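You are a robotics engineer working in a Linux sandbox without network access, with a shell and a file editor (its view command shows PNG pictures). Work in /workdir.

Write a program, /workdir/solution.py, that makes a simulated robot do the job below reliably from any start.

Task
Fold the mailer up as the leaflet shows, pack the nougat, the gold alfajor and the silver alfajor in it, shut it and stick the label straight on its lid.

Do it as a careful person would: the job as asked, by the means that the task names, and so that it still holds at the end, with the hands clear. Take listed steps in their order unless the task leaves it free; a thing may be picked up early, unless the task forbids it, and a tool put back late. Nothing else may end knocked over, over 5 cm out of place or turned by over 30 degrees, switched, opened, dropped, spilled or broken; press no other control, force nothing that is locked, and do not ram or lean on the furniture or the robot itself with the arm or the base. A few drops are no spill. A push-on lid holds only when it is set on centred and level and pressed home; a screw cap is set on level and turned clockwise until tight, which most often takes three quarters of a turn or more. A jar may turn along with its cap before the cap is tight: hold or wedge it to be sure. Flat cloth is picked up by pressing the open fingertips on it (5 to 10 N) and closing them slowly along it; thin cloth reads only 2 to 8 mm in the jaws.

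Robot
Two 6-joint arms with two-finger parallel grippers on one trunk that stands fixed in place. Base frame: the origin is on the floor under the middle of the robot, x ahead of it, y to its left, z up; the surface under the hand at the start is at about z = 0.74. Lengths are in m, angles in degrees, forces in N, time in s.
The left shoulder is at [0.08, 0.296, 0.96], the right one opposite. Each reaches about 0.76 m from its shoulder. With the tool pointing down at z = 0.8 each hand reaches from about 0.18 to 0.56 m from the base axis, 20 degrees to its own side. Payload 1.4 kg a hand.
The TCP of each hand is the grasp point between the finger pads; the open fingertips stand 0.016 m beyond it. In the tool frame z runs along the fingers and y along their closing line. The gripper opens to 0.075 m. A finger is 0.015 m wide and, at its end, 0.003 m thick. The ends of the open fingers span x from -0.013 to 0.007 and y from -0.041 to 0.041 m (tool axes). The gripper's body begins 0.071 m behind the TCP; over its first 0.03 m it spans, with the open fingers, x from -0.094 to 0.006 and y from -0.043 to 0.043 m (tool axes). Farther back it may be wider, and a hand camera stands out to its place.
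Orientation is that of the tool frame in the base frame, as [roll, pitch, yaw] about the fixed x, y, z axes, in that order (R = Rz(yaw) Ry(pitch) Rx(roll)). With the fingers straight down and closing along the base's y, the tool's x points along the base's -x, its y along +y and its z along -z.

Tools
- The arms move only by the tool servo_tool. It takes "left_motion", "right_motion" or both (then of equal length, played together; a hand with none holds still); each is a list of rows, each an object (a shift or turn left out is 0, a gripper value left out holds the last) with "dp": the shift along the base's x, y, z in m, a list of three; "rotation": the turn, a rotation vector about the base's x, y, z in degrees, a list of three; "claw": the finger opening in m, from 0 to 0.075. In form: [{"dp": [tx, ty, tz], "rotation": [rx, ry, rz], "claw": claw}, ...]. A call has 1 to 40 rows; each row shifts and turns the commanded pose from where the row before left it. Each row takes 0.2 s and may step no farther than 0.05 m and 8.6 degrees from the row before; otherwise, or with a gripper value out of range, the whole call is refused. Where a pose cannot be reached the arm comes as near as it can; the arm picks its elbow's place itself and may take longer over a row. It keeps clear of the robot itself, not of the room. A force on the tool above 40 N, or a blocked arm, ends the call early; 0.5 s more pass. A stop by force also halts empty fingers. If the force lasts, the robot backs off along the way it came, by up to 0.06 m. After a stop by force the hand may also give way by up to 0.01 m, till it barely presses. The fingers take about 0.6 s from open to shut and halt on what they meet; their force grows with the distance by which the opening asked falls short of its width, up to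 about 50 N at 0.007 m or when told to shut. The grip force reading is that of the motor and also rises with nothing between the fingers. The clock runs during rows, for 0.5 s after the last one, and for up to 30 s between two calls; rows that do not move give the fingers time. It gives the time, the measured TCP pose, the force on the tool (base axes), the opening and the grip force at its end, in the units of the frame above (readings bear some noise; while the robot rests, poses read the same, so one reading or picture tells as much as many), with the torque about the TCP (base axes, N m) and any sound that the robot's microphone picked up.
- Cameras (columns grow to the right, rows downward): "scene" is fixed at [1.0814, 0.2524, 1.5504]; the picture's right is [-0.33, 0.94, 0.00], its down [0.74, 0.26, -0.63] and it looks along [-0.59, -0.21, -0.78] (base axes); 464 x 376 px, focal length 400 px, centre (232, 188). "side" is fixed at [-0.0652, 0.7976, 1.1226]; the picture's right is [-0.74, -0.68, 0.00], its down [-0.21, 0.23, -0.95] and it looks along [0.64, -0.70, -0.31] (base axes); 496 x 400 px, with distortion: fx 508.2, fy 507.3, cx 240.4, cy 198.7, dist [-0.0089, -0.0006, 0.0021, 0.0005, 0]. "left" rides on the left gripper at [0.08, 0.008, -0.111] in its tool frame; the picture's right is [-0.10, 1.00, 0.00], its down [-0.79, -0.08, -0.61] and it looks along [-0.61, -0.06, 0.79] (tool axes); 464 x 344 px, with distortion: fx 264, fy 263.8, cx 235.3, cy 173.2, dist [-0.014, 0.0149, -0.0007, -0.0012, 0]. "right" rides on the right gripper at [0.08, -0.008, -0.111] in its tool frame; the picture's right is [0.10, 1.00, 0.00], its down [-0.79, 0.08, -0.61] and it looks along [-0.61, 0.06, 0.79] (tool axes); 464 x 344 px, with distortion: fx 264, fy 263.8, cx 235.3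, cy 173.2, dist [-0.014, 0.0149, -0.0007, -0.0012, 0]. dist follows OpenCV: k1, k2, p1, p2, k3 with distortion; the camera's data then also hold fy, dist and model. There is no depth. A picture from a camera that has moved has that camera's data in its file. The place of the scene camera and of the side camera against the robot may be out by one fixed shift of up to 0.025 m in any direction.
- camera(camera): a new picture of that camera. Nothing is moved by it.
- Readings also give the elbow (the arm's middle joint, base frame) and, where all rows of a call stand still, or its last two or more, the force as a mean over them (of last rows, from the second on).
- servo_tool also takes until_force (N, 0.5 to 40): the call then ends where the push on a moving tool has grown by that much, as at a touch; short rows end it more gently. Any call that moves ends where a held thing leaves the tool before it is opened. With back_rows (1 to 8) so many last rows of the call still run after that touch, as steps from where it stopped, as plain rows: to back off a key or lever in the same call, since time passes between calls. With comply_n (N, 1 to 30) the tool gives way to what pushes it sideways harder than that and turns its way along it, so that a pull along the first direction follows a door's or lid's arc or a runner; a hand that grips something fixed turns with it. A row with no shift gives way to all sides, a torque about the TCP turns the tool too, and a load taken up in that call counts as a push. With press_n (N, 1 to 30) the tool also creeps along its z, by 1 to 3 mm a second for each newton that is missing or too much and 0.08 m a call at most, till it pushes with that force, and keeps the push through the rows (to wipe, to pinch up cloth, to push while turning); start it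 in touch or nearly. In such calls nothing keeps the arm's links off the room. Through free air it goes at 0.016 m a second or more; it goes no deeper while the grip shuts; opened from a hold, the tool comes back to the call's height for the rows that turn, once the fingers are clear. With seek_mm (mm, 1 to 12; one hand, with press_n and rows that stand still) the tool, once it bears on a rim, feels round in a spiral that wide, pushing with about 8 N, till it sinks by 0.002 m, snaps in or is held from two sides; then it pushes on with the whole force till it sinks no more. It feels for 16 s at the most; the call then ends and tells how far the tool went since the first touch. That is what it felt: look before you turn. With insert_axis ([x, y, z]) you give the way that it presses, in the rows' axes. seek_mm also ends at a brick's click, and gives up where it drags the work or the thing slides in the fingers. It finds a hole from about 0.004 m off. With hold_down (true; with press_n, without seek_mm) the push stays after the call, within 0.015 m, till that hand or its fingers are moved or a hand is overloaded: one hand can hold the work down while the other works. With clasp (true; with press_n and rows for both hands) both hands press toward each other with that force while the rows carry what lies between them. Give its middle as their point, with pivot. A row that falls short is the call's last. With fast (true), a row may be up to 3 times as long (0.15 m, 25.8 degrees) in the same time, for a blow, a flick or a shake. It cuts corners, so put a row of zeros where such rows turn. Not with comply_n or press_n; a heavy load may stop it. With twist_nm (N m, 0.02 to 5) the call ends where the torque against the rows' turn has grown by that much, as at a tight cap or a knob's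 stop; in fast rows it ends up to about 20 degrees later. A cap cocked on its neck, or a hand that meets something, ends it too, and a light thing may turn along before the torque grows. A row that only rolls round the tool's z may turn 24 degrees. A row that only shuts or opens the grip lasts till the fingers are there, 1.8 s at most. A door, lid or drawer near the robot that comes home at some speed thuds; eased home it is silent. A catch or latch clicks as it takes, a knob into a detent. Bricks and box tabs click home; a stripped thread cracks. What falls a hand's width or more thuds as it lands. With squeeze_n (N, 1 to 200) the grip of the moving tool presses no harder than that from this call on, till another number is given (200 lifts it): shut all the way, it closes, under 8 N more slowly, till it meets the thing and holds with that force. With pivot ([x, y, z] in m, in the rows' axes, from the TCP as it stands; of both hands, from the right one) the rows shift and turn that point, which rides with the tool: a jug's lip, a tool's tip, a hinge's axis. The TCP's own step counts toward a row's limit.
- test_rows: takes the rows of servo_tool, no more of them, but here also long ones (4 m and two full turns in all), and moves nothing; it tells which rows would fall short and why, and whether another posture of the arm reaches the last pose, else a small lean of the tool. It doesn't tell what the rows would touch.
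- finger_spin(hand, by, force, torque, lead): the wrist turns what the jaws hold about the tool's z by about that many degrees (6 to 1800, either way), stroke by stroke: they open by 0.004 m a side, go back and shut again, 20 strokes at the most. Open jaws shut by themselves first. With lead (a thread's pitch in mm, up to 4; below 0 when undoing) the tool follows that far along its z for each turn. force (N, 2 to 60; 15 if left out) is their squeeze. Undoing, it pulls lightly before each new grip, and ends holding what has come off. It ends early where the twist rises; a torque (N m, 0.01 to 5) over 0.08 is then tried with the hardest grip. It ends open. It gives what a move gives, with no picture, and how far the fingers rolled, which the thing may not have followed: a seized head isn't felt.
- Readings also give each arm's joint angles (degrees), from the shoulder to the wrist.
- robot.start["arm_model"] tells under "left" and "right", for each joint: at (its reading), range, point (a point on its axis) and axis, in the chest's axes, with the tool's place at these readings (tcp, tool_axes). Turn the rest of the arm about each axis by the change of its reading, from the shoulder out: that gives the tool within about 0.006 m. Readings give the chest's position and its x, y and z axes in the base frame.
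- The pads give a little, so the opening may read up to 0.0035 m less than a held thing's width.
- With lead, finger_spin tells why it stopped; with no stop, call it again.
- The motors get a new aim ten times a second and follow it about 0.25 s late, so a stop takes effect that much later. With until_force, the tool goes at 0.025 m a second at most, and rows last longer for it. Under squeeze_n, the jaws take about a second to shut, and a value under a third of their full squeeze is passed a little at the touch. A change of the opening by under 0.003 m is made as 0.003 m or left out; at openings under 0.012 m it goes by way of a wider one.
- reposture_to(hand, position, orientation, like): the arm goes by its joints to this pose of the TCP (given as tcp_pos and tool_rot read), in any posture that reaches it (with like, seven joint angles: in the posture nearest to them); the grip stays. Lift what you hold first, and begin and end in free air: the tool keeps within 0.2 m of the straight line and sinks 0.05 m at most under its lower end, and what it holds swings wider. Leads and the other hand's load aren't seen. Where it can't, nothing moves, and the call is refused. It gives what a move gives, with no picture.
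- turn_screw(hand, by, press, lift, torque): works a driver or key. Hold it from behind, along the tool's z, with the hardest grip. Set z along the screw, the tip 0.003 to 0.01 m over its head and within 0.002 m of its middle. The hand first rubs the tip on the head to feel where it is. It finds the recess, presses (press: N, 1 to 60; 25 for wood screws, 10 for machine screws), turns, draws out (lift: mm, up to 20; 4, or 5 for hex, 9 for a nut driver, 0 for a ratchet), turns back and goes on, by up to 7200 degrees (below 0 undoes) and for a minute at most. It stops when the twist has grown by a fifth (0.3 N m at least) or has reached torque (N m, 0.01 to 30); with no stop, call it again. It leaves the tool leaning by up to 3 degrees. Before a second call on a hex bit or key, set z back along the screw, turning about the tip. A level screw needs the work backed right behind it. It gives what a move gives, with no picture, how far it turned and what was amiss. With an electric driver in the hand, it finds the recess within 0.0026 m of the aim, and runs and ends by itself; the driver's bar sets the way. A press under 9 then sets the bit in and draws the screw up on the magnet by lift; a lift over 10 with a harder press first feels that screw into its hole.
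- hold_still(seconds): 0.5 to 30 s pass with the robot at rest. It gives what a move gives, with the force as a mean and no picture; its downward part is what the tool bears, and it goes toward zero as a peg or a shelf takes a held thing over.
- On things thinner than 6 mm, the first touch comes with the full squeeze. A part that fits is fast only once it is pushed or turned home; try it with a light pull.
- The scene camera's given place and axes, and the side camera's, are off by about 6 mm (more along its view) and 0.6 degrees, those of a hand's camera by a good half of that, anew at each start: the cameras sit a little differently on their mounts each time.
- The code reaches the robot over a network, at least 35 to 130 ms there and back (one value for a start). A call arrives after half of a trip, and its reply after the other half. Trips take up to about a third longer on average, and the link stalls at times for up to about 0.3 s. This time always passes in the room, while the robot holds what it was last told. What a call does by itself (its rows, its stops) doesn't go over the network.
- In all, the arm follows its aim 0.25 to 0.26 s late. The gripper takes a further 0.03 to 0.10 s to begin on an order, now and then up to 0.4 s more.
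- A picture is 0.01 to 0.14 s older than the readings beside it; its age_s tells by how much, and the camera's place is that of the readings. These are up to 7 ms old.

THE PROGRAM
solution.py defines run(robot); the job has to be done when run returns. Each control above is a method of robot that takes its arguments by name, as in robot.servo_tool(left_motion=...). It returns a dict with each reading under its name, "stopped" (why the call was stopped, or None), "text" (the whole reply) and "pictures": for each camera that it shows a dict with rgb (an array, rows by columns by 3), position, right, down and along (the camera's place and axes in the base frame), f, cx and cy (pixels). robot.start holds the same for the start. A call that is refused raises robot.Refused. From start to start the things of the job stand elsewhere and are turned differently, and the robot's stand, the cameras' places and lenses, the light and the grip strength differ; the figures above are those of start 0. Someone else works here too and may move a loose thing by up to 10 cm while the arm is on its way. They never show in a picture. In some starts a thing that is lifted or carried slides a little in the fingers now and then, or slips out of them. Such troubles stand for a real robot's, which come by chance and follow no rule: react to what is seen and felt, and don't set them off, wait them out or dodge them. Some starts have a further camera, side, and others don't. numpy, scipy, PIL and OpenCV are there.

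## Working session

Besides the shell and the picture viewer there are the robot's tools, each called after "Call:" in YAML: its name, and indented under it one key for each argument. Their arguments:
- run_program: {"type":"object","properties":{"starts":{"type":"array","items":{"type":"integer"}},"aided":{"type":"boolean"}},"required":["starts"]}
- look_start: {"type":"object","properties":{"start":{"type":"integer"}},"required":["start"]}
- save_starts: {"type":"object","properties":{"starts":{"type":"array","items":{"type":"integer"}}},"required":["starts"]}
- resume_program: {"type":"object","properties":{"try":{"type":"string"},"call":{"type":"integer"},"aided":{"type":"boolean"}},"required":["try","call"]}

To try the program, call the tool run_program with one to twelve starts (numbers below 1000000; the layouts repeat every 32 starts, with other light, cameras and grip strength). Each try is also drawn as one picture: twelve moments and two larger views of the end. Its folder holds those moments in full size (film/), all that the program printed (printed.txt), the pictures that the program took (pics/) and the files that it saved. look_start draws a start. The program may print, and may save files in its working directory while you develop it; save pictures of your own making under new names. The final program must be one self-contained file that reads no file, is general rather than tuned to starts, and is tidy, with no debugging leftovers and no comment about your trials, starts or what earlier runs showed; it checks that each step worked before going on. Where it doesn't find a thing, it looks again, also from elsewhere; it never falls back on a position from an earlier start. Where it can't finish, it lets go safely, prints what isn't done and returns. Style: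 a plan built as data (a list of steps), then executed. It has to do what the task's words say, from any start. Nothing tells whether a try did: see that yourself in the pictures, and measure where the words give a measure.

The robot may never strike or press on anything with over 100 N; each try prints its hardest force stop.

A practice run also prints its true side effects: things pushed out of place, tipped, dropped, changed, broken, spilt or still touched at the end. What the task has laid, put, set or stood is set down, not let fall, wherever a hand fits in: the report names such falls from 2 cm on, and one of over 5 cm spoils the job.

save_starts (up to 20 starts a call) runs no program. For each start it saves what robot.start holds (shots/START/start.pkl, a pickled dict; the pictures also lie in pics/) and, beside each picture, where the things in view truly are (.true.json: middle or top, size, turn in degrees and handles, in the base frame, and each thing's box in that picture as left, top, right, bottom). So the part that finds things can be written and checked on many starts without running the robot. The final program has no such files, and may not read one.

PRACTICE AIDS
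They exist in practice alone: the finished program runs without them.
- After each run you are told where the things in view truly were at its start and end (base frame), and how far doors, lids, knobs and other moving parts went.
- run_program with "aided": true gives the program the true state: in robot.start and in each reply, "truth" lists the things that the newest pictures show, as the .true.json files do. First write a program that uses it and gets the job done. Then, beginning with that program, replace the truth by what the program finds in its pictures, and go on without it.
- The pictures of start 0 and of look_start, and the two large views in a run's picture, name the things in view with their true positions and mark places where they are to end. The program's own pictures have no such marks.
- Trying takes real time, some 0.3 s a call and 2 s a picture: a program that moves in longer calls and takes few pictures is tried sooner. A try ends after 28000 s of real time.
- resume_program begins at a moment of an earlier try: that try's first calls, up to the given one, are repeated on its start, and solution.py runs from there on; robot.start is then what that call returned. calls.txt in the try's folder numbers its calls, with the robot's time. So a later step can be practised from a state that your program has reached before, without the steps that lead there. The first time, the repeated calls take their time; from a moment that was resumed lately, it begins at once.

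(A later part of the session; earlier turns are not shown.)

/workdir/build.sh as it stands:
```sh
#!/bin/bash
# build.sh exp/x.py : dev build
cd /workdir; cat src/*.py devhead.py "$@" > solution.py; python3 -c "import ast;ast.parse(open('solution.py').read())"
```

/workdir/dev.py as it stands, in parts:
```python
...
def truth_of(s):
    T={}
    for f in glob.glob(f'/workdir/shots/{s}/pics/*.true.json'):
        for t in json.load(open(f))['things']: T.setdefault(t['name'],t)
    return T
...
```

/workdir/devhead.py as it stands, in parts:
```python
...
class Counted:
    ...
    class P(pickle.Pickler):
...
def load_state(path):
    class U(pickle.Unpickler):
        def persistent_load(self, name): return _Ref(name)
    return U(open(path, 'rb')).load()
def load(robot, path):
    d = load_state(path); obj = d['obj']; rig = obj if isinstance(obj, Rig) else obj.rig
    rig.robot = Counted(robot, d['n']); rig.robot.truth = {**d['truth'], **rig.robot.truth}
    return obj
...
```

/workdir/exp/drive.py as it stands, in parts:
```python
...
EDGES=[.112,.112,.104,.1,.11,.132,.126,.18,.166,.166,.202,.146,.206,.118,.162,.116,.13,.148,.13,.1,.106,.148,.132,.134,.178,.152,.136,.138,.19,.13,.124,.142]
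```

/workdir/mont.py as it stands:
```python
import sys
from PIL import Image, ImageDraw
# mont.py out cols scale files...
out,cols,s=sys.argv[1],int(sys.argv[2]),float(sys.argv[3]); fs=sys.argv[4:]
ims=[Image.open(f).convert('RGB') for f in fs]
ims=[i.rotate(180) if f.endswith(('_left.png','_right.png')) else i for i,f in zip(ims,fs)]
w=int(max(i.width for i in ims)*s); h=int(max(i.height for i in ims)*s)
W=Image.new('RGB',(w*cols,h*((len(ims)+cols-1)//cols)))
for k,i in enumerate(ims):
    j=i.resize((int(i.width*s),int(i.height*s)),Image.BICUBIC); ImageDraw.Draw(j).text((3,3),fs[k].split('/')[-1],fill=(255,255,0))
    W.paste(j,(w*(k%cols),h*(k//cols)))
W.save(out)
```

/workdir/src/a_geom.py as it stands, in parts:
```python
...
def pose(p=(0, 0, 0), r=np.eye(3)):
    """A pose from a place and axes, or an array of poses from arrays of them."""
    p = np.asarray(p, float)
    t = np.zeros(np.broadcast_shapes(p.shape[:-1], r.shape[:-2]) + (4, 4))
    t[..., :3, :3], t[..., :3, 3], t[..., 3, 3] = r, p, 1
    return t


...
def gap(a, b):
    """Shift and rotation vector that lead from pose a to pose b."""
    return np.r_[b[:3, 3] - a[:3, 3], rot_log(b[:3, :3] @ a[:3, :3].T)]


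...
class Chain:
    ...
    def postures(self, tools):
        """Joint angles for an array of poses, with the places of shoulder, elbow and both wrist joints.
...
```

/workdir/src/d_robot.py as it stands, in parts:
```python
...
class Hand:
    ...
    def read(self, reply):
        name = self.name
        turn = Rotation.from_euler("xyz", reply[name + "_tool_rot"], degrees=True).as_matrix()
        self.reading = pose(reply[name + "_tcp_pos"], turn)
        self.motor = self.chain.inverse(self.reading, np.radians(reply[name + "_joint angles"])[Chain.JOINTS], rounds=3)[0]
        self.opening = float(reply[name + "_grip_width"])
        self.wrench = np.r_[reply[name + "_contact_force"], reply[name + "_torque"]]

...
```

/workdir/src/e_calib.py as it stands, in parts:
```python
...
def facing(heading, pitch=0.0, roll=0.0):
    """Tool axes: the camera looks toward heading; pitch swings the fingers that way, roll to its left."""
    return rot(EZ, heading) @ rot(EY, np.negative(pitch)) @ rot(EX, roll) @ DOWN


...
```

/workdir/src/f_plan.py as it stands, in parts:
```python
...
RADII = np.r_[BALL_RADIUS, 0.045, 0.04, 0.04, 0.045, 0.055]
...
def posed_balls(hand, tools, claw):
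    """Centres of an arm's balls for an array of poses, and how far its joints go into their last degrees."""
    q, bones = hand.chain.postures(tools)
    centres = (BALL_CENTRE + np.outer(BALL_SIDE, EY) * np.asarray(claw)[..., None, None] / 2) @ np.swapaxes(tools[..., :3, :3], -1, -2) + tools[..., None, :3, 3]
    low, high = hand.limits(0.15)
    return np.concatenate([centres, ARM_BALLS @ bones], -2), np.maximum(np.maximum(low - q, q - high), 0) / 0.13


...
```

Call:
resume_program:
  try: "019_start14"
  call: 25
  aided: true

```text
start 14: the program ran to its end; ended at 116 s after 41 calls; force stops 0; side effects: none; picture: runs/022_start14/film.png
truly, at the start (base frame, m): mailer middle [0.456, 0.097, 0.741], turned -85.0 degrees; nougat middle [0.643, 0.29, 0.748], turned -30.0 degrees; mailer inside top [0.46, 0.097, 0.743], turned -85.0 degrees; gold alfajor middle [0.465, -0.243, 0.749], turned -52.0 degrees; silver alfajor middle [0.514, -0.333, 0.749], turned 104.0 degrees; label middle [0.549, -0.16, 0.815], turned -93.0 degrees; mailer front wall middle [0.366, 0.089, 0.741], turned to -0.0 degrees (shut 90.0, open 0.0); mailer left front ear middle [0.358, 0.193, 0.741], turned to -0.0 degrees (shut 90.0, open 0.0); mailer right inner wall middle [0.473, -0.102, 0.741], turned to 0.0 degrees (shut 90.0, open 0.0); mailer left outer wall middle [0.445, 0.216, 0.741], turned to -0.0 degrees (shut 90.0, open 0.0); mailer right front ear middle [0.376, -0.015, 0.741], turned to -0.0 degrees (shut 90.0, open 0.0); mailer right wall top middle [0.469, -0.063, 0.741], turned to 0.0 degrees (shut 90.0, open 0.0); mailer left wall top middle [0.442, 0.256, 0.741], turned to 0.0 degrees (shut 90.0, open 0.0); mailer right outer wall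 middle [0.466, -0.023, 0.741], turned to -0.0 degrees (shut 90.0, open 0.0); mailer left inner wall middle [0.439, 0.295, 0.741], turned to 0.0 degrees (shut 90.0, open 0.0); label feeder middle [0.59, -0.163, 0.777], turned -93.0 degrees
truly, at the end (base frame, m): mailer middle [0.419, 0.094, 0.742], turned -71.0 degrees; nougat middle [0.643, 0.29, 0.748], turned -30.0 degrees; mailer inside top [0.422, 0.095, 0.743], turned -71.0 degrees; gold alfajor middle [0.465, -0.243, 0.749], turned -52.0 degrees; silver alfajor middle [0.514, -0.333, 0.749], turned 104.0 degrees; label middle [0.549, -0.16, 0.815], turned -93.0 degrees; mailer left outer wall middle [0.379, 0.207, 0.742], turned to 0.0 degrees (shut 90.0, open 0.0); mailer left back ear middle [0.468, 0.222, 0.742], turned to 0.1 degrees (shut 90.0, open 0.0); mailer back wall middle [0.504, 0.124, 0.742], turned to 0.0 degrees (shut 90.0, open 0.0); mailer front wall middle [0.334, 0.064, 0.744], turned to 4.3 degrees (shut 90.0, open 0.0); mailer left wall top middle [0.366, 0.245, 0.742], turned to 0.0 degrees (shut 90.0, open 0.0); mailer left front ear middle [0.3, 0.163, 0.744], turned to 0.0 degrees (shut 90.0, open 0.0); mailer right front ear middle [0.369, -0.033, 0.744], turned to 0.0 degrees (shut 90.0, open 0.0); mailer left inner wall middle [0.353, 0.282, 0.742], turned to -0.0 degrees (shut 90.0, open 0.0); mailer left lid wing middle [0.555, 0.247, 0.742], turned to 0.0 degrees (shut 90.0, open 0.0); mailer lid middle [0.588, 0.153, 0.742], turned to -0.0 degrees (shut 90.0, open 0.0)
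truly, parts that move: mailer front wall turns from 90 (shut) to 0 (open) degrees: -0 at the start, -0 to 16 on the way, 4.3 at the end; mailer left front ear turns from 90 (shut) to 0 (open) degrees: -0 at the start, -0 to -0 on the way, 0 at the end; mailer right inner wall turns from 90 (shut) to 0 (open) degrees: 0 at the start, 0 to 0 on the way, 0 at the end; mailer left outer wall turns from 90 (shut) to 0 (open) degrees: -0 at the start, -0 to -0 on the way, 0 at the end; mailer right front ear turns from 90 (shut) to 0 (open) degrees: -0 at the start, -0 to -0 on the way, 0 at the end; mailer right wall top turns from 90 (shut) to 0 (open) degrees: 0 at the start, 0 to 0 on the way, 0 at the end; mailer left wall top turns from 90 (shut) to 0 (open) degrees: 0 at the start, 0 to 0 on the way, 0 at the end; mailer right outer wall turns from 90 (shut) to 0 (open) degrees: -0 at the start, -0 to -0 on the way, 0 at the end
PLAN Slide  ['left'] cost 0.00 worst 0.00 1 heading=-66.7 pitch=10 u=0.02 call 25
  look [(359, 372), (95, 100), (0, 56)] err -0.6 -0.9 -0.1
  down    l off[ 0 -1 1] F[ 0.  0.1 -0.3]  M[0.456, 0.097, 0.741] 5
  press   l off[-2 0 1] F[ 0.4 -0.1 -5.5]  M[0.456, 0.097, 0.741] 5
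  drag    l off[-4 3 1] F[-2.3 -0.2 -6.2]  M[0.413, 0.1, 0.741] 4
  up      l off[-1 1 -1] F[ 0. -0.  0.3]  M[0.413, 0.1, 0.742] 4
  look [(356, 378), (118, 120), (102, 127)] err -0.4 -1.5 -0.6
PLAN Slide  ['left'] cost 0.00 worst 0.00 1 heading=-18.2 pitch=10 u=0.02 call 36
  look [(323, 346), (151, 169), (30, 102)] err -1.0 -0.5 -0.8
  down    l off[0 1 2] F[ 0. -0.1 -0.8]  M[0.413, 0.1, 0.742] 4
  press   l off[0 1 0] F[ 0.3 -0.1 -5.2]  M[0.413, 0.1, 0.741] 4
  drag    l off[-4 2 1] F[-1.9 -0. -5.8]  M[0.392, 0.101, 0.741] 3
  up      l off[-1 2 0] F[ 0.1 -0.2 -0.1]  M[0.392, 0.101, 0.741] 3
  look [(315, 330), (169, 189), (34, 134)] err -1.1 -0.8 0.1
== saved 1 call 47 sim 75 real 41
PLAN CreaseFront front ['right', 'left'] cost 0.18 worst 0.10 1 heading=95.1 pitch=18.3 roll=-23.6 turn=3.52 end pitch=23.8 end roll=-17.7 along=-0.0219 hold u=0.025 hold v=0.0472 hold heading=-36.2 hold pitch=3.24 hold roll=-16 call 47
   [49 servo_tool] right hand out of reach, approached as far as the arm can: row 21 (row 21: the arm would meet the robot's body; short by 0.005 m and 1.0 degrees)
cut short None ["right hand out of reach, approached as far as the arm can: row 21 (row 21: the arm would meet the robot's body; short by 0.005 m and 1.0 degrees)"]
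  look [(267, 285), (145, 183), (109, 118)] err -0.4 0.1 0.2
   [56 servo_tool] right hand out of reach, approached as far as the arm can: row 1 (row 1: the arm would meet the robot's body; short by 0.012 m and 1.0 degrees)
cut short None ["right hand out of reach, approached as far as the arm can: row 1 (row 1: the arm would meet the robot's body; short by 0.012 m and 1.0 degrees)"]
  beside  r off[1 0 0] F[-2.6 -0.9 3. ]  M[0.392, 0.101, 0.741] 3
  touch   r off[-2 0 1] F[ 1.  0.4 -0.9]  M[0.392, 0.101, 0.741] 3
  lift    r off[-15 -9 -16] F[ 2.4 -0.2 2.6] f16 M[0.395, 0.099, 0.742] 6
  sweep   r off[-88 -33 -30] F[13.  3.2 -4.2] f4 M[0.419, 0.094, 0.741] 19
  back    r off[-2 1 -1] F[ 0.3 -0.3 0.4] f4 M[0.419, 0.094, 0.741] 19
  look [(90, 315), (36, 174), (37, 120)] err -13.6 2.9 -3.9 f 30/4
UNFINISHED 1 not done
```

```bash
cd /workdir; ls runs/022_start14/film runs/022_start14/pics; cat runs/022_start14/calls.txt | tail -22 | cut -c1-200; python3 mont.py /tmp/m.png 3 1.0 runs/022_start14/film/0[5-9]* runs/022_start14/film/10*
```

```text
runs/022_start14/film:
00_47s.png
01_52s.png
02_62s.png
03_66s.png
04_72s.png
05_81s.png
06_87s.png
07_93s.png
08_98s.png
09_110s.png
10_116s.png
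11_116s.png

runs/022_start14/pics:
034_side.json
034_side.png
036_scene.json
036_scene.png
037_left.json
037_left.png
038_right.json
038_right.png
044_scene.json
044_scene.png
045_left.json
045_left.png
046_right.json
046_right.png
048_scene.json
048_scene.png
049_left.json
049_left.png
050_right.json
050_right.png
056_scene.json
056_scene.png
057_left.json
057_left.png
058_right.json
058_right.png
064_scene.json
064_scene.png
065_left.json
065_left.png
066_right.json
066_right.png
081_scene.json
081_scene.png
082_left.json
082_left.png
083_right.json
083_right.png
45 75.0 s camera
46 75.1 s camera
47 75.2 s camera
48 81.5 s servo_tool
49 86.4 s servo_tool
50 87.2 s reposture_to
51 87.3 s camera
52 87.4 s camera
53 87.5 s camera
54 89.8 s servo_tool
55 91.4 s servo_tool
56 92.2 s servo_tool
57 93.0 s reposture_to
58 95.7 s servo_tool
59 98.3 s servo_tool
60 102.0 s servo_tool
61 109.5 s hold_still
62 113.2 s servo_tool
63 115.6 s servo_tool
64 115.7 s camera
65 115.8 s camera
66 115.9 s camera
```

View /tmp/m.png

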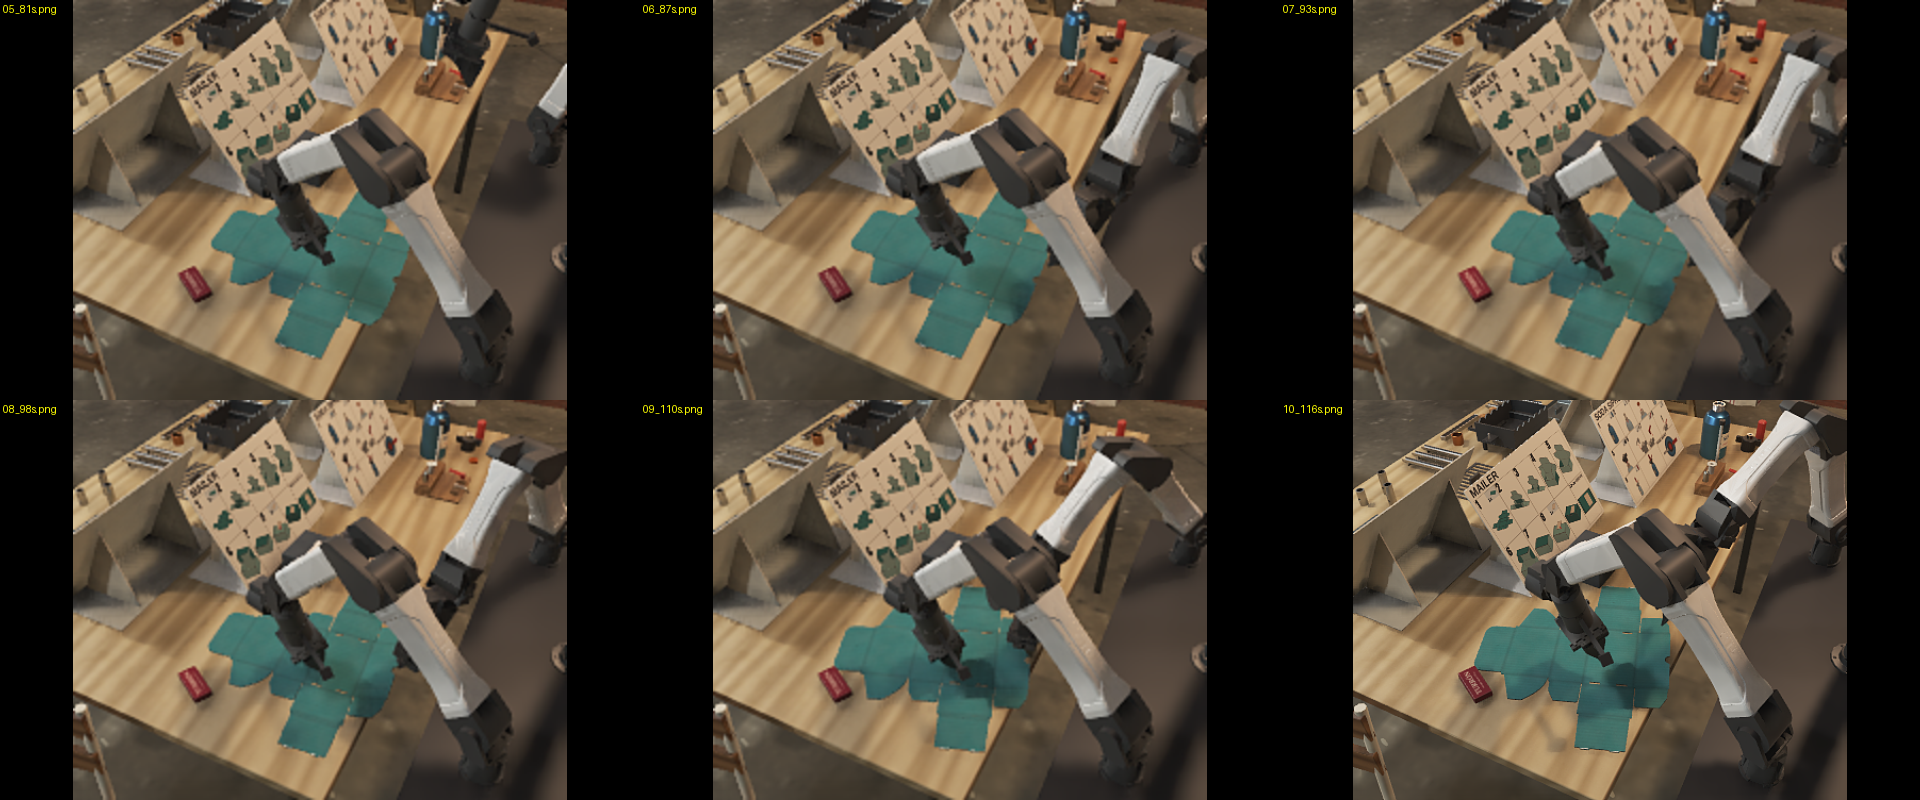

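```bash
cd /workdir; cat > exp/body.py <<'E'
def run(robot):
    job=load(robot,'/workdir/runs/019_start14/state_0.pkl'); rig=job.rig
    rng=np.random.default_rng(0); out=[]
    for k in range(400):
        h=rig.right if k%2 else rig.left
        for _ in range(100):
            y=h.side*rng.uniform(-0.12,0.25); z=rng.uniform(0.73,0.9)
            R=facing(-h.side*rng.uniform(-20,130),rng.uniform(-10,60),rng.uniform(-55,55))
            a=pose((0.33,y,z),R); b=pose((0.10,y,z),R)
            ok=True
            for t in (a,pose((0.2,y,z),R)):
                q=h.chain.postures(t)[0]
                ok&=bool(((q>h.chain.low+0.05)&(q<h.chain.high-0.05)).all()) and q[2]>0.4
            if ok: break
        d=gap(h.aim,a)
        rows=[{'dp':d[:3].tolist(),'rotation':np.degrees(d[3:]).tolist(),'claw':0.0}]+[{'dp':[-0.007,0,0]}]*39
        try: r=robot.test_rows(**{h.name+'_motion':rows})
        except robot.Refused as e: print(e); continue
        out.append((h.name,a,r['text']))
        if k<4: print(r['text'][:700])
    pickle.dump(out,open('body.pkl','wb'))
E
./build.sh exp/body.py
```

```text
(no output)
```

Call:
resume_program:
  try: "019_start14"
  call: 25

```text
start 14: the program ran to its end; ended at 80 s after 400 calls; force stops 0; side effects: none; picture: runs/023_start14/film.png
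truly, at the start (base frame, m): mailer middle [0.456, 0.097, 0.741], turned -85.0 degrees; nougat middle [0.643, 0.29, 0.748], turned -30.0 degrees; mailer inside top [0.46, 0.097, 0.743], turned -85.0 degrees; gold alfajor middle [0.465, -0.243, 0.749], turned -52.0 degrees; silver alfajor middle [0.514, -0.333, 0.749], turned 104.0 degrees; label middle [0.549, -0.16, 0.815], turned -93.0 degrees; mailer front wall middle [0.366, 0.089, 0.741], turned to -0.0 degrees (shut 90.0, open 0.0); mailer left front ear middle [0.358, 0.193, 0.741], turned to -0.0 degrees (shut 90.0, open 0.0); mailer right inner wall middle [0.473, -0.102, 0.741], turned to 0.0 degrees (shut 90.0, open 0.0); mailer left outer wall middle [0.445, 0.216, 0.741], turned to -0.0 degrees (shut 90.0, open 0.0); mailer right front ear middle [0.376, -0.015, 0.741], turned to -0.0 degrees (shut 90.0, open 0.0); mailer right wall top middle [0.469, -0.063, 0.741], turned to 0.0 degrees (shut 90.0, open 0.0); mailer left wall top middle [0.442, 0.256, 0.741], turned to 0.0 degrees (shut 90.0, open 0.0); mailer right outer wall middle [0.466, -0.023, 0.741], turned to -0.0 degrees (shut 90.0, open 0.0); mailer left inner wall middle [0.439, 0.295, 0.741], turned to 0.0 degrees (shut 90.0, open 0.0); label feeder middle [0.59, -0.163, 0.777], turned -93.0 degrees
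truly, at the end (base frame, m): mailer middle [0.456, 0.097, 0.741], turned -85.0 degrees; nougat middle [0.643, 0.29, 0.748], turned -30.0 degrees; mailer inside top [0.46, 0.097, 0.743], turned -85.0 degrees; gold alfajor middle [0.465, -0.243, 0.749], turned -52.0 degrees; silver alfajor middle [0.514, -0.333, 0.749], turned 104.0 degrees; label middle [0.549, -0.16, 0.815], turned -93.0 degrees; mailer left inner wall middle [0.439, 0.295, 0.741], turned to 0.0 degrees (shut 90.0, open 0.0); mailer left front ear middle [0.358, 0.193, 0.741], turned to -0.0 degrees (shut 90.0, open 0.0); mailer left wall top middle [0.442, 0.256, 0.741], turned to 0.0 degrees (shut 90.0, open 0.0); mailer left outer wall middle [0.445, 0.216, 0.741], turned to -0.0 degrees (shut 90.0, open 0.0); mailer front wall middle [0.366, 0.089, 0.741], turned to -0.0 degrees (shut 90.0, open 0.0); mailer left back ear middle [0.535, 0.208, 0.741], turned to 0.0 degrees (shut 90.0, open 0.0); steel spout middle [0.341, -0.675, 0.764], turned -90.0 degrees; soda charger middle [0.45, -0.655, 0.78], turned -90.0 degrees; mailer right inner wall middle [0.473, -0.102, 0.741], turned to 0.0 degrees (shut 90.0, open 0.0); mailer back wall middle [0.546, 0.104, 0.741], turned to -0.0 degrees (shut 90.0, open 0.0)
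truly, parts that move: mailer front wall turns from 90 (shut) to 0 (open) degrees: -0 at the start, -0 to -0 on the way, -0 at the end; mailer left front ear turns from 90 (shut) to 0 (open) degrees: -0 at the start, -0 to -0 on the way, -0 at the end; mailer right inner wall turns from 90 (shut) to 0 (open) degrees: 0 at the start, 0 to 0 on the way, 0 at the end; mailer left outer wall turns from 90 (shut) to 0 (open) degrees: -0 at the start, -0 to -0 on the way, -0 at the end; mailer right front ear turns from 90 (shut) to 0 (open) degrees: -0 at the start, -0 to -0 on the way, -0 at the end; mailer right wall top turns from 90 (shut) to 0 (open) degrees: 0 at the start, 0 to 0 on the way, 0 at the end; mailer left wall top turns from 90 (shut) to 0 (open) degrees: 0 at the start, 0 to 0 on the way, 0 at the end; mailer right outer wall turns from 90 (shut) to 0 (open) degrees: -0 at the start, -0 to -0 on the way, -0 at the end
left hand would fall short: row 24, 25, 26, 27, 28, 29, 30, 31, 32, 33, 34, 35, 36, 37, 38, 39, 40 (row 24: the arm would meet the robot's body; short by 0.007 m and 0.0 degrees; no clear posture reaches the last pose from here)
right hand would fall short: row 16, 17, 18, 19, 20, 21, 22, 23, 24, 25, 26, 27, 28, 29, 30, 31, 32, 33, 34, 35, 36, 37, 38, 39, 40 (row 16: the arm would meet the robot's body; short by 0.003 m and 0.0 degrees; no clear posture reaches the last pose from here)
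left hand would fall short: row 30, 31, 32, 33, 34, 35, 36, 37, 38, 39, 40 (row 30: the arm would meet the robot's body; short by 0.008 m and 0.0 degrees; no clear posture reaches the last pose from here)
right hand would fall short: row 18, 19, 20, 21, 22, 23, 24, 25, 26, 27, 28, 29, 30, 31, 32, 33, 34, 35, 36, 37, 38, 39, 40 (row 18: the arm would meet the robot's body; short by 0.01 m and 0.0 degrees; no clear posture reaches the last pose from here)
```

```bash
cd /workdir; cat > exp/body2.py <<'E'
exec(open('/workdir/dev.py').read())
import re
job=load_state('runs/019_start14/state_0.pkl')['obj']; rig=job.rig
D=pickle.load(open('runs/023_start14/body.pkl','rb'))
data=[]; kinds={}
for name,a,t in D:
    m=re.search(r'\(row (\d+): ([^;]*); short by ([\d.]+) m',t)
    k=m.group(2) if m else t[:40]; kinds[k]=kinds.get(k,0)+1
    if m and 'body' in k and int(m.group(1))>1:
        T=a.copy(); T[0,3]-=0.007*(int(m.group(1))-1)-float(m.group(3))
        h=rig.hands[name]; h.offset[:]=0
        c,_=posed_balls(h,T,0.0); q,b=h.chain.postures(T); data.append((name,T,c,b))
print(kinds,len(data))
C=np.array([d[2] for d in data]); B=np.array([d[3] for d in data]); Ts=np.array([d[1] for d in data])
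def dist(P,par):
    x0,ax,ay,r=par
    return np.hypot(np.maximum(np.abs(P[...,0]-x0)-ax,0),np.maximum(np.abs(P[...,1])-ay,0))-r
groups=np.zeros(len(RADII),int); groups[42:48]=1; groups[48:50]=2; groups[50:52]=3; groups[52:54]=4; groups[54]=5; groups[55:58]=6; groups[58]=7
def res(x):
    d=dist(C,(x[0],0,abs(x[1]),0))-RADII-x[2:][groups]
    return np.r_[d.min(1),(x[2:]-x[2:].mean())*0.05]
r=least_squares(res,np.r_[0.0,0.01,np.full(8,0.1)],loss='soft_l1',f_scale=0.005)
print(r.x,np.std(r.fun[:len(C)]),np.percentile(r.fun[:len(C)],[1,5,50,95,99]))
x=r.x; d=dist(C,(x[0],0,abs(x[1]),0))-RADII-x[2:][groups]; print(np.bincount(groups[d.argmin(1)]))
img=np.full((600,1200,3),255,'u1')
for k in range(len(C)):
    j=d[k].argmin(); p=C[k,j]; col=[(0,0,0),(255,0,0),(0,160,0),(0,0,255),(255,0,255),(0,200,200),(150,150,0),(100,100,100)][groups[j]]
    cv2.circle(img,(int(300-p[1]*1000),int(500-p[0]*1500)),3,col,-1)
    cv2.circle(img,(int(700+(np.hypot(p[0]-x[0],p[1])-RADII[j])*2000),int(550-(p[2]-0.7)*1200)),3,col,-1)
cv2.imwrite('/tmp/m.png',img[...,::-1])
E
python3 exp/body2.py
```

```text
{"the arm would meet the robot's body": 385, 'every row is in reach': 12, 'joint 6 at its end (1 is at the shoulder)': 3} 367
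[-0.0693  0.1435  0.2452  0.1523  0.0814  0.1587  0.1173  0.1413  0.097   0.1474] 0.032744598798363014 [-0.124  -0.0556 -0.0005  0.0428  0.0722]
[156   0   0   0   0   2   0 209]
```

View /tmp/m.png

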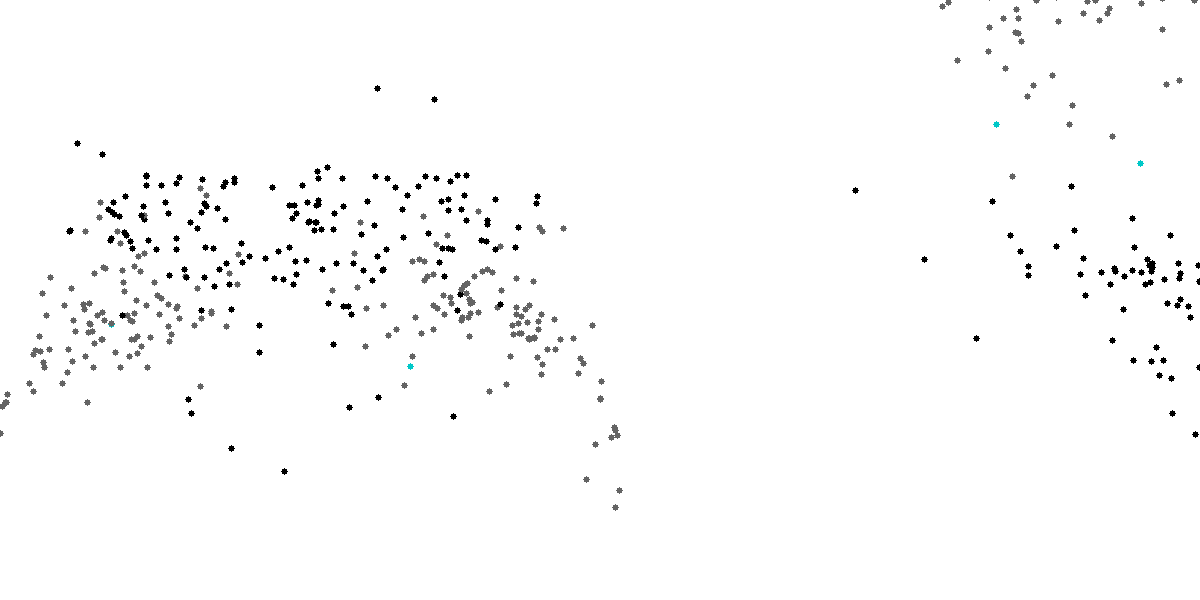

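```bash
cd /workdir; cat >> exp/body2.py <<'E'
from scipy.optimize import differential_evolution
def dbox(P,x1,y1,z1):
    b=np.stack([P[...,0]-x1,np.abs(P[...,1])-y1,P[...,2]-z1],-1); return np.linalg.norm(np.maximum(b,0),axis=-1)+np.minimum(b.max(-1),0)
side=np.array([1 if d[0]=='left' else -1 for d in data])
def parts(x):
    d1=dbox(C,x[0],0.45,x[1])-RADII
    d2=np.hypot(C[...,0]-x[2],C[...,1])-x[3]-RADII
    d3=np.hypot(np.hypot(C[...,0]-0.06,C[...,1]-0.3*side[:,None]),np.maximum(C[...,2]-x[5],0))-x[4]-RADII; d3[:,58]=1
    return np.stack([d1,d2,d3],1)
def cost(x): 
    d=parts(x).min((1,2)); return np.log(1+(d/0.004)**2).sum()
r=differential_evolution(cost,[(0.05,0.25),(0.65,0.9),(-0.1,0.1),(0.02,0.25),(0.02,0.15),(0.8,1.1)],maxiter=40,popsize=10,seed=1,polish=False); print(r.x,r.fun)
P=parts(r.x); d=P.min((1,2)); which=P.min(2).argmin(1); ball=P.min(1).argmin(1)
for w in range(3):
    for g in range(8):
        s=(which==w)&(groups[ball]==g)
        if s.any(): print(w,g,s.sum(),np.percentile(d[s],[5,25,50,75,95]).round(3))
img=np.full((600,1200,3),255,'u1')
for k in range(len(C)):
    j=ball[k]; p=C[k,j]; col=[(0,0,0),(255,0,0),(0,160,0)][which[k]]; rad=3 if abs(d[k])<0.008 else 6
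    cv2.circle(img,(int(300-p[1]*800),int(500-p[0]*1500)),rad,col,-1 if rad==3 else 1)
    cv2.circle(img,(int(700+p[0]*1500),int(550-(p[2]-0.7)*1200)),rad,col,-1 if rad==3 else 1)
cv2.imwrite('/tmp/m.png',img[...,::-1])
E
python3 exp/body2.py
```

```text
{"the arm would meet the robot's body": 385, 'every row is in reach': 12, 'joint 6 at its end (1 is at the shoulder)': 3} 367
[-0.0693  0.1435  0.2452  0.1523  0.0814  0.1587  0.1173  0.1413  0.097   0.1474] 0.032744598798363014 [-0.124  -0.0556 -0.0005  0.0428  0.0722]
[156   0   0   0   0   2   0 209]
[ 0.1483  0.8681 -0.0565  0.0213  0.0537  0.9908] 898.8776329632778
0 0 80 [-0.008  0.008  0.029  0.044  0.051]
0 1 65 [0.015 0.031 0.036 0.04  0.044]
0 2 10 [-0.01  -0.004 -0.003 -0.001  0.004]
0 4 189 [-0.021 -0.007 -0.001  0.005  0.03 ]
1 4 2 [0.003 0.003 0.003 0.003 0.003]
2 2 2 [-0.018 -0.018 -0.018 -0.018 -0.017]
2 4 15 [-0.025 -0.011 -0.005  0.004  0.015]
2 5 2 [-0.03  -0.028 -0.026 -0.024 -0.022]
2 6 2 [0.014 0.014 0.015 0.016 0.017]
```

View /tmp/m.png

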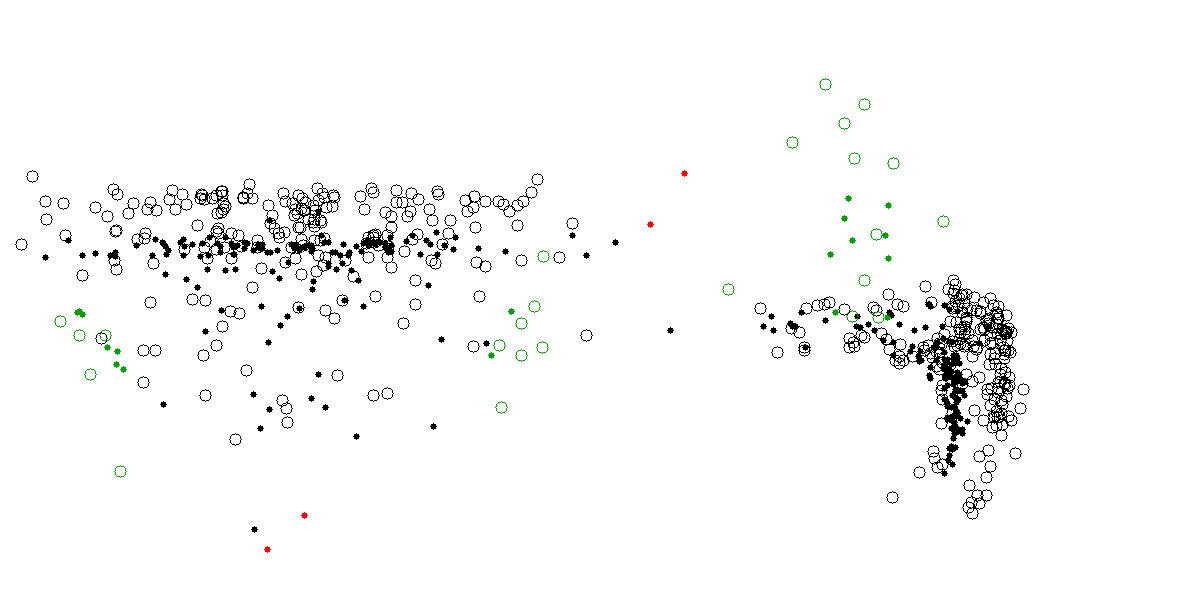

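```bash
cd /workdir; cat > exp/body3.py <<'E'
exec(open('/workdir/exp/body2.py').read().split("def dist(P")[0])
from scipy.optimize import differential_evolution
side=np.array([1 if d[0]=='left' else -1 for d in data])
def dbox(P,x1,y1,z1):
    b=np.stack([P[...,0]-x1,np.abs(P[...,1])-y1,P[...,2]-z1],-1); return np.linalg.norm(np.maximum(b,0),axis=-1)+np.minimum(b.max(-1),0)
groups=np.zeros(len(RADII),int); groups[42:48]=1; groups[48:50]=2; groups[50:52]=3; groups[52:54]=4; groups[54]=5; groups[55:58]=6; groups[58]=7
C=np.array([posed_balls(rig.hands[d[0]],d[1],0.075)[0] for d in data])
def parts(x):
    R=RADII+np.r_[x[2:7],0,0,0][groups]
    d1=dbox(C,x[0],0.45,x[1])-R
    d3=np.hypot(np.hypot(C[...,0]-0.06,C[...,1]-0.3*side[:,None]),np.maximum(C[...,2]-0.99,0))-x[7]-R; d3[:,58]=1
    return np.stack([d1,d3],1)
def cost(x): 
    d=parts(x).min((1,2)); return np.log(1+(d/0.003)**2).sum()
r=differential_evolution(cost,[(0.1,0.2),(0.8,0.92)]+[(-0.01,0.04)]*4+[(0,0),(0.02,0.08)],maxiter=60,popsize=10,seed=1,polish=False); print(r.x,r.fun)
P=parts(r.x); d=P.min((1,2)); which=P.min(2).argmin(1); ball=P.min(1).argmin(1)
for w in range(2):
    for g in range(8):
        s=(which==w)&(groups[ball]==g)
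        if s.any(): print(w,g,s.sum(),np.percentile(d[s],[0,5,25,50,75,95,100]).round(3))
exec(open('exp/drive.py').read().split('\n\n')[-1])
for s in range(32):
    T=truth_of(s); m=T['mailer']; print(s,m['centre'][:2],round(m['yaw']+90),'edge %.3f'%(m['centre'][0]-EDGES[s]),end=' | ')
    print(' '.join('%s(%.2f,%.2f)'%(n[0],*T[n]['centre'][:2]) for n in ('nougat','gold alfajor','silver alfajor','label feeder') if n in T))
E
python3 exp/body3.py
```

```text
{"the arm would meet the robot's body": 385, 'every row is in reach': 12, 'joint 6 at its end (1 is at the shoulder)': 3} 367
[0.1462 0.8479 0.0199 0.0085 0.0115 0.0095 0.     0.0237] 261.15980740790746
0 0 243 [-0.016 -0.007 -0.001 -0.     0.002  0.005  0.02 ]
0 2 7 [-0.004 -0.004 -0.003  0.     0.002  0.004  0.005]
0 4 113 [-0.04  -0.01  -0.004 -0.001  0.003  0.007  0.016]
1 2 2 [0.    0.001 0.001 0.001 0.001 0.001 0.001]
1 4 2 [-0.004 -0.003  0.001  0.006  0.011  0.015  0.016]
0 [0.406, 0.216] 6 edge 0.294 | n(0.71,0.41) g(0.44,-0.08) s(0.50,-0.23) l(0.57,-0.10)
1 [0.401, 0.024] 14 edge 0.289 | n(0.61,0.31) g(0.58,-0.11) s(0.40,-0.25)
2 [0.444, 0.123] -7 edge 0.340 | n(0.71,0.38) g(0.45,-0.31) s(0.64,-0.09) l(0.52,-0.17)
3 [0.443, 0.083] -13 edge 0.343 | n(0.61,0.23) g(0.45,-0.24) s(0.56,-0.46) l(0.61,-0.33)
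4 [0.343, 0.185] -2 edge 0.233 | n(0.53,0.36) g(0.44,-0.37) s(0.39,-0.26)
5 [0.375, 0.137] 6 edge 0.243 | n(0.69,0.32) g(0.31,-0.13) s(0.42,-0.28)
6 [0.369, 0.189] 13 edge 0.243 | n(0.74,0.28) g(0.33,-0.08) s(0.43,-0.35) l(0.47,-0.18)
7 [0.474, 0.124] 6 edge 0.294 | n(0.69,0.36) g(0.37,-0.17) s(0.36,-0.28) l(0.55,-0.23)
8 [0.458, 0.077] 20 edge 0.292 | n(0.79,0.31) g(0.35,-0.14) s(0.35,-0.23) l(0.55,-0.30)
9 [0.46, 0.159] 8 edge 0.294 | n(0.72,0.33) g(0.61,-0.04) s(0.39,-0.31)
10 [0.446, 0.039] -18 edge 0.244 | n(0.68,0.22) g(0.52,-0.24) s(0.32,-0.43) l(0.45,-0.38)
11 [0.356, -0.028] 13 edge 0.210 | n(0.56,0.23) g(0.24,-0.18) s(0.29,-0.28) l(0.46,-0.31)
12 [0.449, 0.216] 7 edge 0.243 | n(0.66,0.41) g(0.39,-0.12) s(0.34,-0.27) l(0.52,-0.12)
13 [0.411, 0.157] 8 edge 0.293 | n(0.73,0.35) g(0.41,-0.16) s(0.38,-0.28)
14 [0.456, 0.097] 5 edge 0.294 | n(0.64,0.29) g(0.47,-0.24) s(0.51,-0.33) l(0.59,-0.16)
15 [0.405, 0.019] 6 edge 0.289 | n(0.78,0.18) g(0.61,-0.18) s(0.31,-0.21)
16 [0.42, -0.027] 17 edge 0.290 | n(0.72,0.18) g(0.47,-0.49) s(0.40,-0.36) l(0.53,-0.33)
17 [0.387, 0.09] -16 edge 0.239 | n(0.55,0.27) g(0.31,-0.31) s(0.34,-0.47)
18 [0.421, 0.19] -3 edge 0.291 | n(0.74,0.30) g(0.30,-0.10) s(0.43,-0.14)
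19 [0.289, 0.106] 11 edge 0.189 | n(0.72,0.24) g(0.24,-0.17) s(0.35,-0.36) l(0.46,-0.23)
20 [0.447, 0.111] 8 edge 0.341 | n(0.76,0.31) g(0.50,-0.26) s(0.56,-0.40)
21 [0.389, 0.141] 9 edge 0.241 | n(0.51,0.38) g(0.32,-0.11) s(0.41,-0.21)
22 [0.374, 0.069] -8 edge 0.242 | n(0.53,0.27) g(0.35,-0.33) s(0.53,-0.20) l(0.49,-0.35)
23 [0.327, 0.048] -3 edge 0.193 | n(0.60,0.19) g(0.27,-0.23) s(0.41,-0.44) l(0.40,-0.25)
24 [0.422, 0.068] 22 edge 0.244 | n(0.51,0.34) g(0.36,-0.21) s(0.45,-0.37)
25 [0.445, 0.123] -13 edge 0.293 | n(0.62,0.35) g(0.34,-0.18) s(0.46,-0.38) l(0.58,-0.15)
26 [0.378, -0.025] 2 edge 0.242 | n(0.66,0.16) g(0.51,-0.22) s(0.40,-0.29) l(0.45,-0.41)
27 [0.429, 0.095] -10 edge 0.291 | n(0.64,0.27) g(0.37,-0.24) s(0.59,-0.14)
28 [0.431, 0.168] 5 edge 0.241 | n(0.77,0.27) g(0.34,-0.09) s(0.50,-0.12) l(0.45,-0.26)
29 [0.374, 0.032] 14 edge 0.244 | n(0.70,0.19) g(0.34,-0.42) s(0.28,-0.18) l(0.47,-0.26)
30 [0.463, -0.04] 28 edge 0.339 | n(0.77,0.15) g(0.40,-0.32) s(0.51,-0.48)
31 [0.434, 0.032] 33 edge 0.292 | n(0.73,0.27) g(0.43,-0.19) s(0.54,-0.40)
```

```bash
cd /workdir; for d in runs/0*; do m=$(grep -oE "(^| )f[0-9]+" $d/printed.txt | tr -d ' f' | sort -n | tail -1); echo -n "$d:$m "; done; echo; cat exp/p7.py; ls runs/018_start0; cat runs/018_start0/printed.txt | cut -c1-170 | tail -40
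```

```text
runs/003_start0: runs/004_start0: runs/005_start1: runs/006_start14: runs/007_start14: runs/007_start21: runs/007_start3: runs/007_start8: runs/008_start14: runs/009_start14: runs/010_start14:1 runs/011_start14: runs/012_start14: runs/013_start14: runs/014_start14: runs/015_start14: runs/016_start0:0 runs/016_start14:1 runs/017_start0: runs/018_start0: runs/019_start0:12 runs/019_start14: runs/020_start14: runs/021_start14: runs/022_start14:16 runs/023_start14: 
def run(robot):
    job=load(robot,'/workdir/runs/019_start14/state_0.pkl'); rig=job.rig; L,R=rig.left,rig.right
    H=Press("base",0,0); ready,hs=H.script(job,{"hold u":0.024,"hold v":0.01,"hold heading":-45,"hold pitch":25,"hold roll":-15},L)
    job.travel({L:ready}); H.take(job,hs,L); hold=hs[-1].stops[L].but(force=vec(0,0,-14))
    def wall(): return rig.robot.fresh['mailer front wall']['now']
    first=True
    for name,pitch,roll,N,claw in (('A',20,-9,3.5,0),('A',20,-9,3.5,0),('B',20,-9,6,0),('C',20,-16,4,0),('D',20,-25,4,0),('P',20,0,4,0.02),('P',20,5,4,0.02),('E',20,-9,2,0)):
        m=rig.robot.fresh['mailer']; F=job.to_mine@true_pose(m); yaw=yaw_of(F); P=lambda u,v,w=0: apply(F,(u,v,w)); U,V=F[:3,0],F[:3,1]
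        ax=facing(yaw+90,pitch,roll); v=-0.035
        sgn=np.sign(turned(ax,(0,1,0))@U); at=vec(0.007,sgn*0.003,TIP)
        if claw: at=vec(0.007,sgn*(claw/2+0.003),TIP); ax=facing(yaw+90,pitch,-9+roll*3)
        loc=lambda: apply(inv(F),apply(R.tool(),at))
        st=lambda u,z,f=(0,0,0): Stop(tool_at(P(u,v,z),ax,at),claw,f)
        if claw: continue
        out=name
        def log(tag): return ' | %s u%.1f v%.1f z%.1f w%.1f %s'%(tag,(loc()[0]+0.1264)*1e3,(loc()[1]-v)*1e3,loc()[2]*1e3,wall()*math.pi/180*72.4,(R.push()@F[:3,:3]).round(1))
        if first: job.travel({R:st(-0.137,0.04)}); first=False; print(np.degrees(R.joints()).round())
        rig.move({R:st(-0.137,0.02),L:hold},0.1); rig.move({R:st(-0.137,0.006)},0.06); rig.settle([R],0.001,2)
        rig.move({R:st(-0.137,-0.004)},0.015); z=loc()[2]; out+=log('touch')
        rig.move({R:st(-0.1264+0.008,z)},0.015); out+=log('in')
        z=loc()[2]
        rig.move({R:st(-0.1264,z,U*N),L:hold.but(force=hold.force-U*N*0.5)},0.015); out+=log('F')+'\n   '
        for dz in (0.004,0.008,0.012):
            rig.move({R:st(-0.054-math.sqrt(0.0724**2-dz**2),z+dz,U*N)},0.015); out+=log('')
            if loc()[0]+0.1264>0.015: break
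        print(out)
        rig.move({R:st(loc()[0]-0.01,loc()[2]),L:hold},0.05); rig.move({R:st(-0.14,0.03)},0.05)
        if wall()>0.5:
            rig.move({R:[st(-0.11,0.03),st(-0.11,0.0,-3*EZ)]},0.05); rig.wait(3); rig.move({R:st(-0.11,0.03)},0.05); print('   reset',wall())
calls.txt
film
film.png
pics
printed.txt
solution.py
A down u -9.1 z -10.2 wall 0.0 [ 0.1 -0.1 -0.9] [ -5.7 -17.9   2.2] lag [ 0.3  1.3 -0.2  0.6  0.8 -1.1] [ 1.  1. -1.  1.  1. -1.] [0.406, 0.216, 0.741]
A up u -9.9 z -10.6 wall 0.0 [-0.1  0.1  0.5] [ 5.4 16.3 -3.1] lag [ 0.3 -2.9  1.9  0.6  0.8 -0.9] [ 1. -1.  1.  1.  1. -1.] [0.406, 0.216, 0.741]
A in u 1.0 z -6.4 wall -0.0 [ 0.5 -1.2 -2. ] [ -7.9 -17.7   2.3] lag [-0.7  2.5 -2.7  1.8 -0.4 -0.9] [-1.  1. -1.  1. -1. -1.] [0.406, 0.216, 0.741]
A F u 2.4 z -11.3 wall -0.0 [2.8 0.8 0.3] [-2.3  0.4  3.2] lag [-1.3  0.7  0.9 -1.9  3.   0.3] [-1.  1.  1.  1.  1.  1.] [0.406, 0.216, 0.741]
A dz 2 u 3.9 z -11.6 wall 0.0 [2.4 0.6 1. ] [ 2.6  8.9 -3.7] lag [-0.3 -3.   0.3 -1.3  1.2  0.2] [ 1. -1.  1.  1. -1.  1.] [0.406, 0.216, 0.741]
A dz 4 u 4.0 z -8.4 wall 3.3 [2.6 1.  0.9] [ 0.3  1.8 -5.1] lag [-0.3 -3.3 -1.1 -2.   1.2  0.2] [ 1. -1. -1.  1. -1.  1.] [0.406, 0.216, 0.741]
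A dz 8 u 4.3 z -7.5 wall 3.9 [2.4 0.9 1.8] [-2.  -2.  -6.5] lag [-0.3 -3.6 -1.2 -1.6  1.2  0.2] [ 1. -1. -1.  1. -1.  1.] [0.406, 0.216, 0.741]
A dz 8 u 4.3 z -7.2 wall 4.2 [2.4 0.9 1.7] [-2.2 -1.4 -6.1] lag [-0.3 -3.5 -1.2 -1.6  1.2  0.2] [ 1. -1. -1.  1. -1.  1.] [0.406, 0.216, 0.741]
A dz 8 u 4.3 z -6.6 wall 4.5 [2.4 0.9 1.4] [ 1.9  6.4 -4.2] lag [-0.4 -3.4  0.9 -1.6  1.1  0.1] [ 1. -1.  1.  1. -1.  1.] [0.406, 0.216, 0.741]
A dz 12 u 4.2 z -2.8 wall 8.3 [2.5 0.6 1.2] [-1.1 -0.7 -6.4] lag [-0.4 -3.1 -1.9 -1.2  1.2  0.1] [ 1. -1. -1.  1. -1.  1.] [0.406, 0.216, 0.742]
A dz 16 u 4.7 z -1.2 wall 9.4 [2.3 0.5 1.7] [-1.7 -2.3 -6.8] lag [-0.4 -3.3 -2.1 -0.9  1.2  0.1] [ 1. -1. -1.  1. -1.  1.] [0.406, 0.216, 0.742]
A dz 16 u 4.7 z -0.9 wall 9.5 [2.4 0.5 1.7] [-1.5 -3.1 -6.3] lag [-0.4 -3.3 -2.  -0.9  1.2  0.1] [ 1. -1. -1.  1. -1.  1.] [0.406, 0.216, 0.742]
A dz 16 u 4.5 z -0.6 wall 9.5 [2.4 0.5 1.5] [-1.4 -1.6 -6.6] lag [-0.4 -3.2 -2.1 -1.   1.2  0.1] [ 1. -1. -1.  1. -1.  1.] [0.406, 0.216, 0.742]
A dz 8 u 3.6 z -3.1 wall 7.3 [2.7 0.7 0. ] [ 4.9 17.  -4.1] lag [-0.4 -2.6  0.1 -3.6  1.2  0.2] [ 1. -1.  1. -1. -1.  1.] [0.406, 0.216, 0.741]
A dz 0 u 3.2 z -8.6 wall 2.0 [ 2.8  0.5 -0.9] [-0.9  0.9  3. ] lag [-0.4  1.7 -0.4 -3.5  1.2  0.1] [ 1.  1.  1. -1. -1.  1.] [0.406, 0.216, 0.741]
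B down u -8.8 z -9.3 wall 1.6 [ 0.3 -0.1 -1.2] [ -7.2 -17.1   2.1] lag [-0.5  1.6 -0.7  0.6  0.9 -1. ] [-1.  1. -1.  1.  1. -1.] [0.406, 0.216, 0.741]
B up u -12.2 z -14.6 wall 1.6 [-0.3 -0.   0.7] [ 4.3 12.4 -3.9] lag [-0.3 -2.5  0.1  1.   0.8 -0.7] [-1. -1.  1.  1.  1. -1.] [0.406, 0.216, 0.741]
B in u 1.1 z -7.4 wall 1.1 [ 0.5 -0.1 -1.1] [ -9.2 -15.9   2.2] lag [-0.7  1.4 -0.9  0.3 -0.8 -1. ] [-1.  1. -1.  1. -1. -1.] [0.406, 0.216, 0.741]
B F u 0.9 z -11.5 wall 1.1 [ 1.6 -0.3 -0.1] [ 5.2 16.6 -3.2] lag [-0.8 -2.  -0.6 -1.7  2.5  0.3] [-1. -1.  1. -1.  1.  1.] [0.406, 0.216, 0.741]
B dz 2 u 1.7 z -6.2 wall 6.6 [ 1.9  0.5 -0.3] [ -6.  -16.5   1.8] lag [-0.1  1.1 -0.9 -1.   2.2  0.1] [ 1.  1. -1.  1.  1.  1.] [0.406, 0.216, 0.742]
B dz 4 u 2.8 z -5.1 wall 0.8 [ 1.4  0.1 -0.4] [ 6.1 15.1 -2.1] lag [ 0.  -2.2  0.2 -0.4  0.3 -0.9] [ 1. -1.  1.  1. -1. -1.] [0.406, 0.216, 0.741]
B dz 8 u 2.7 z -5.3 wall 0.8 [ 1.1 -0.1  0.5] [-3.9 -8.5  0.1] lag [-0.   1.3 -2.6  0.2  0.3  0.8] [ 1.  1. -1.  1. -1.  1.] [0.406, 0.216, 0.741]
B dz 8 u 2.7 z -5.3 wall 0.8 [ 1.1 -0.1  0.5] [-3.4 -9.1  0.6] lag [-0.   1.3 -2.6  0.2  0.3  0.8] [ 1.  1. -1.  1. -1.  1.] [0.406, 0.216, 0.741]
B dz 8 u 2.8 z -5.2 wall 0.8 [ 1.1 -0.   0.5] [-3.1 -8.   0.5] lag [-0.   1.2 -2.4  0.1  0.3  0.8] [ 1.  1. -1.  1. -1.  1.] [0.406, 0.216, 0.741]
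B dz 12 u 2.9 z -5.1 wall 0.8 [ 0.9 -0.3  1.3] [ -5.5 -11.4  -1.2] lag [-0.1  1.1 -3.   0.8  0.3  0.7] [ 1.  1. -1.  1. -1.  1.] [0.406, 0.216, 0.741]
B dz 16 u 3.3 z -4.0 wall 1.5 [ 0.8 -0.4  2. ] [ -4.7 -12.6  -0.9] lag [-0.1  0.8 -3.1  1.2  0.3  0.6] [ 1.  1. -1.  1. -1.  1.] [0.406, 0.217, 0.741]
B dz 16 u 3.8 z 8.7 wall 0.9 [ 1.8  0.  -0.8] [ 4.9 10.4 -5.2] lag [-0.1 -2.1 -1.8 -0.4  0.5  0.3] [ 1. -1. -1.  1. -1.  1.] [0.406, 0.217, 0.741]
B dz 16 u 5.1 z 14.6 wall 0.9 [ 2.  -0.2 -2.4] [ -5.5 -13.7   1.6] lag [-0.1  2.3 -1.8 -0.4  0.5  0.3] [ 1.  1. -1.  1. -1.  1.] [0.406, 0.217, 0.741]
B dz 8 u 5.4 z 4.0 wall -0.0 [ 1.4 -1.3 -2.3] [2.  3.8 4.8] lag [-0.   2.9 -1.3 -0.4  0.4  0.3] [ 1.  1.  1. -1. -1.  1.] [0.406, 0.217, 0.741]
B dz 0 u 5.0 z 3.6 wall -0.0 [ 2.  -0.8 -4.1] [-0.4 -0.8  7.1] lag [-0.   3.4 -0.5 -1.6  0.4  0.3] [ 1.  1.  1. -1. -1.  1.] [0.406, 0.217, 0.741]
```

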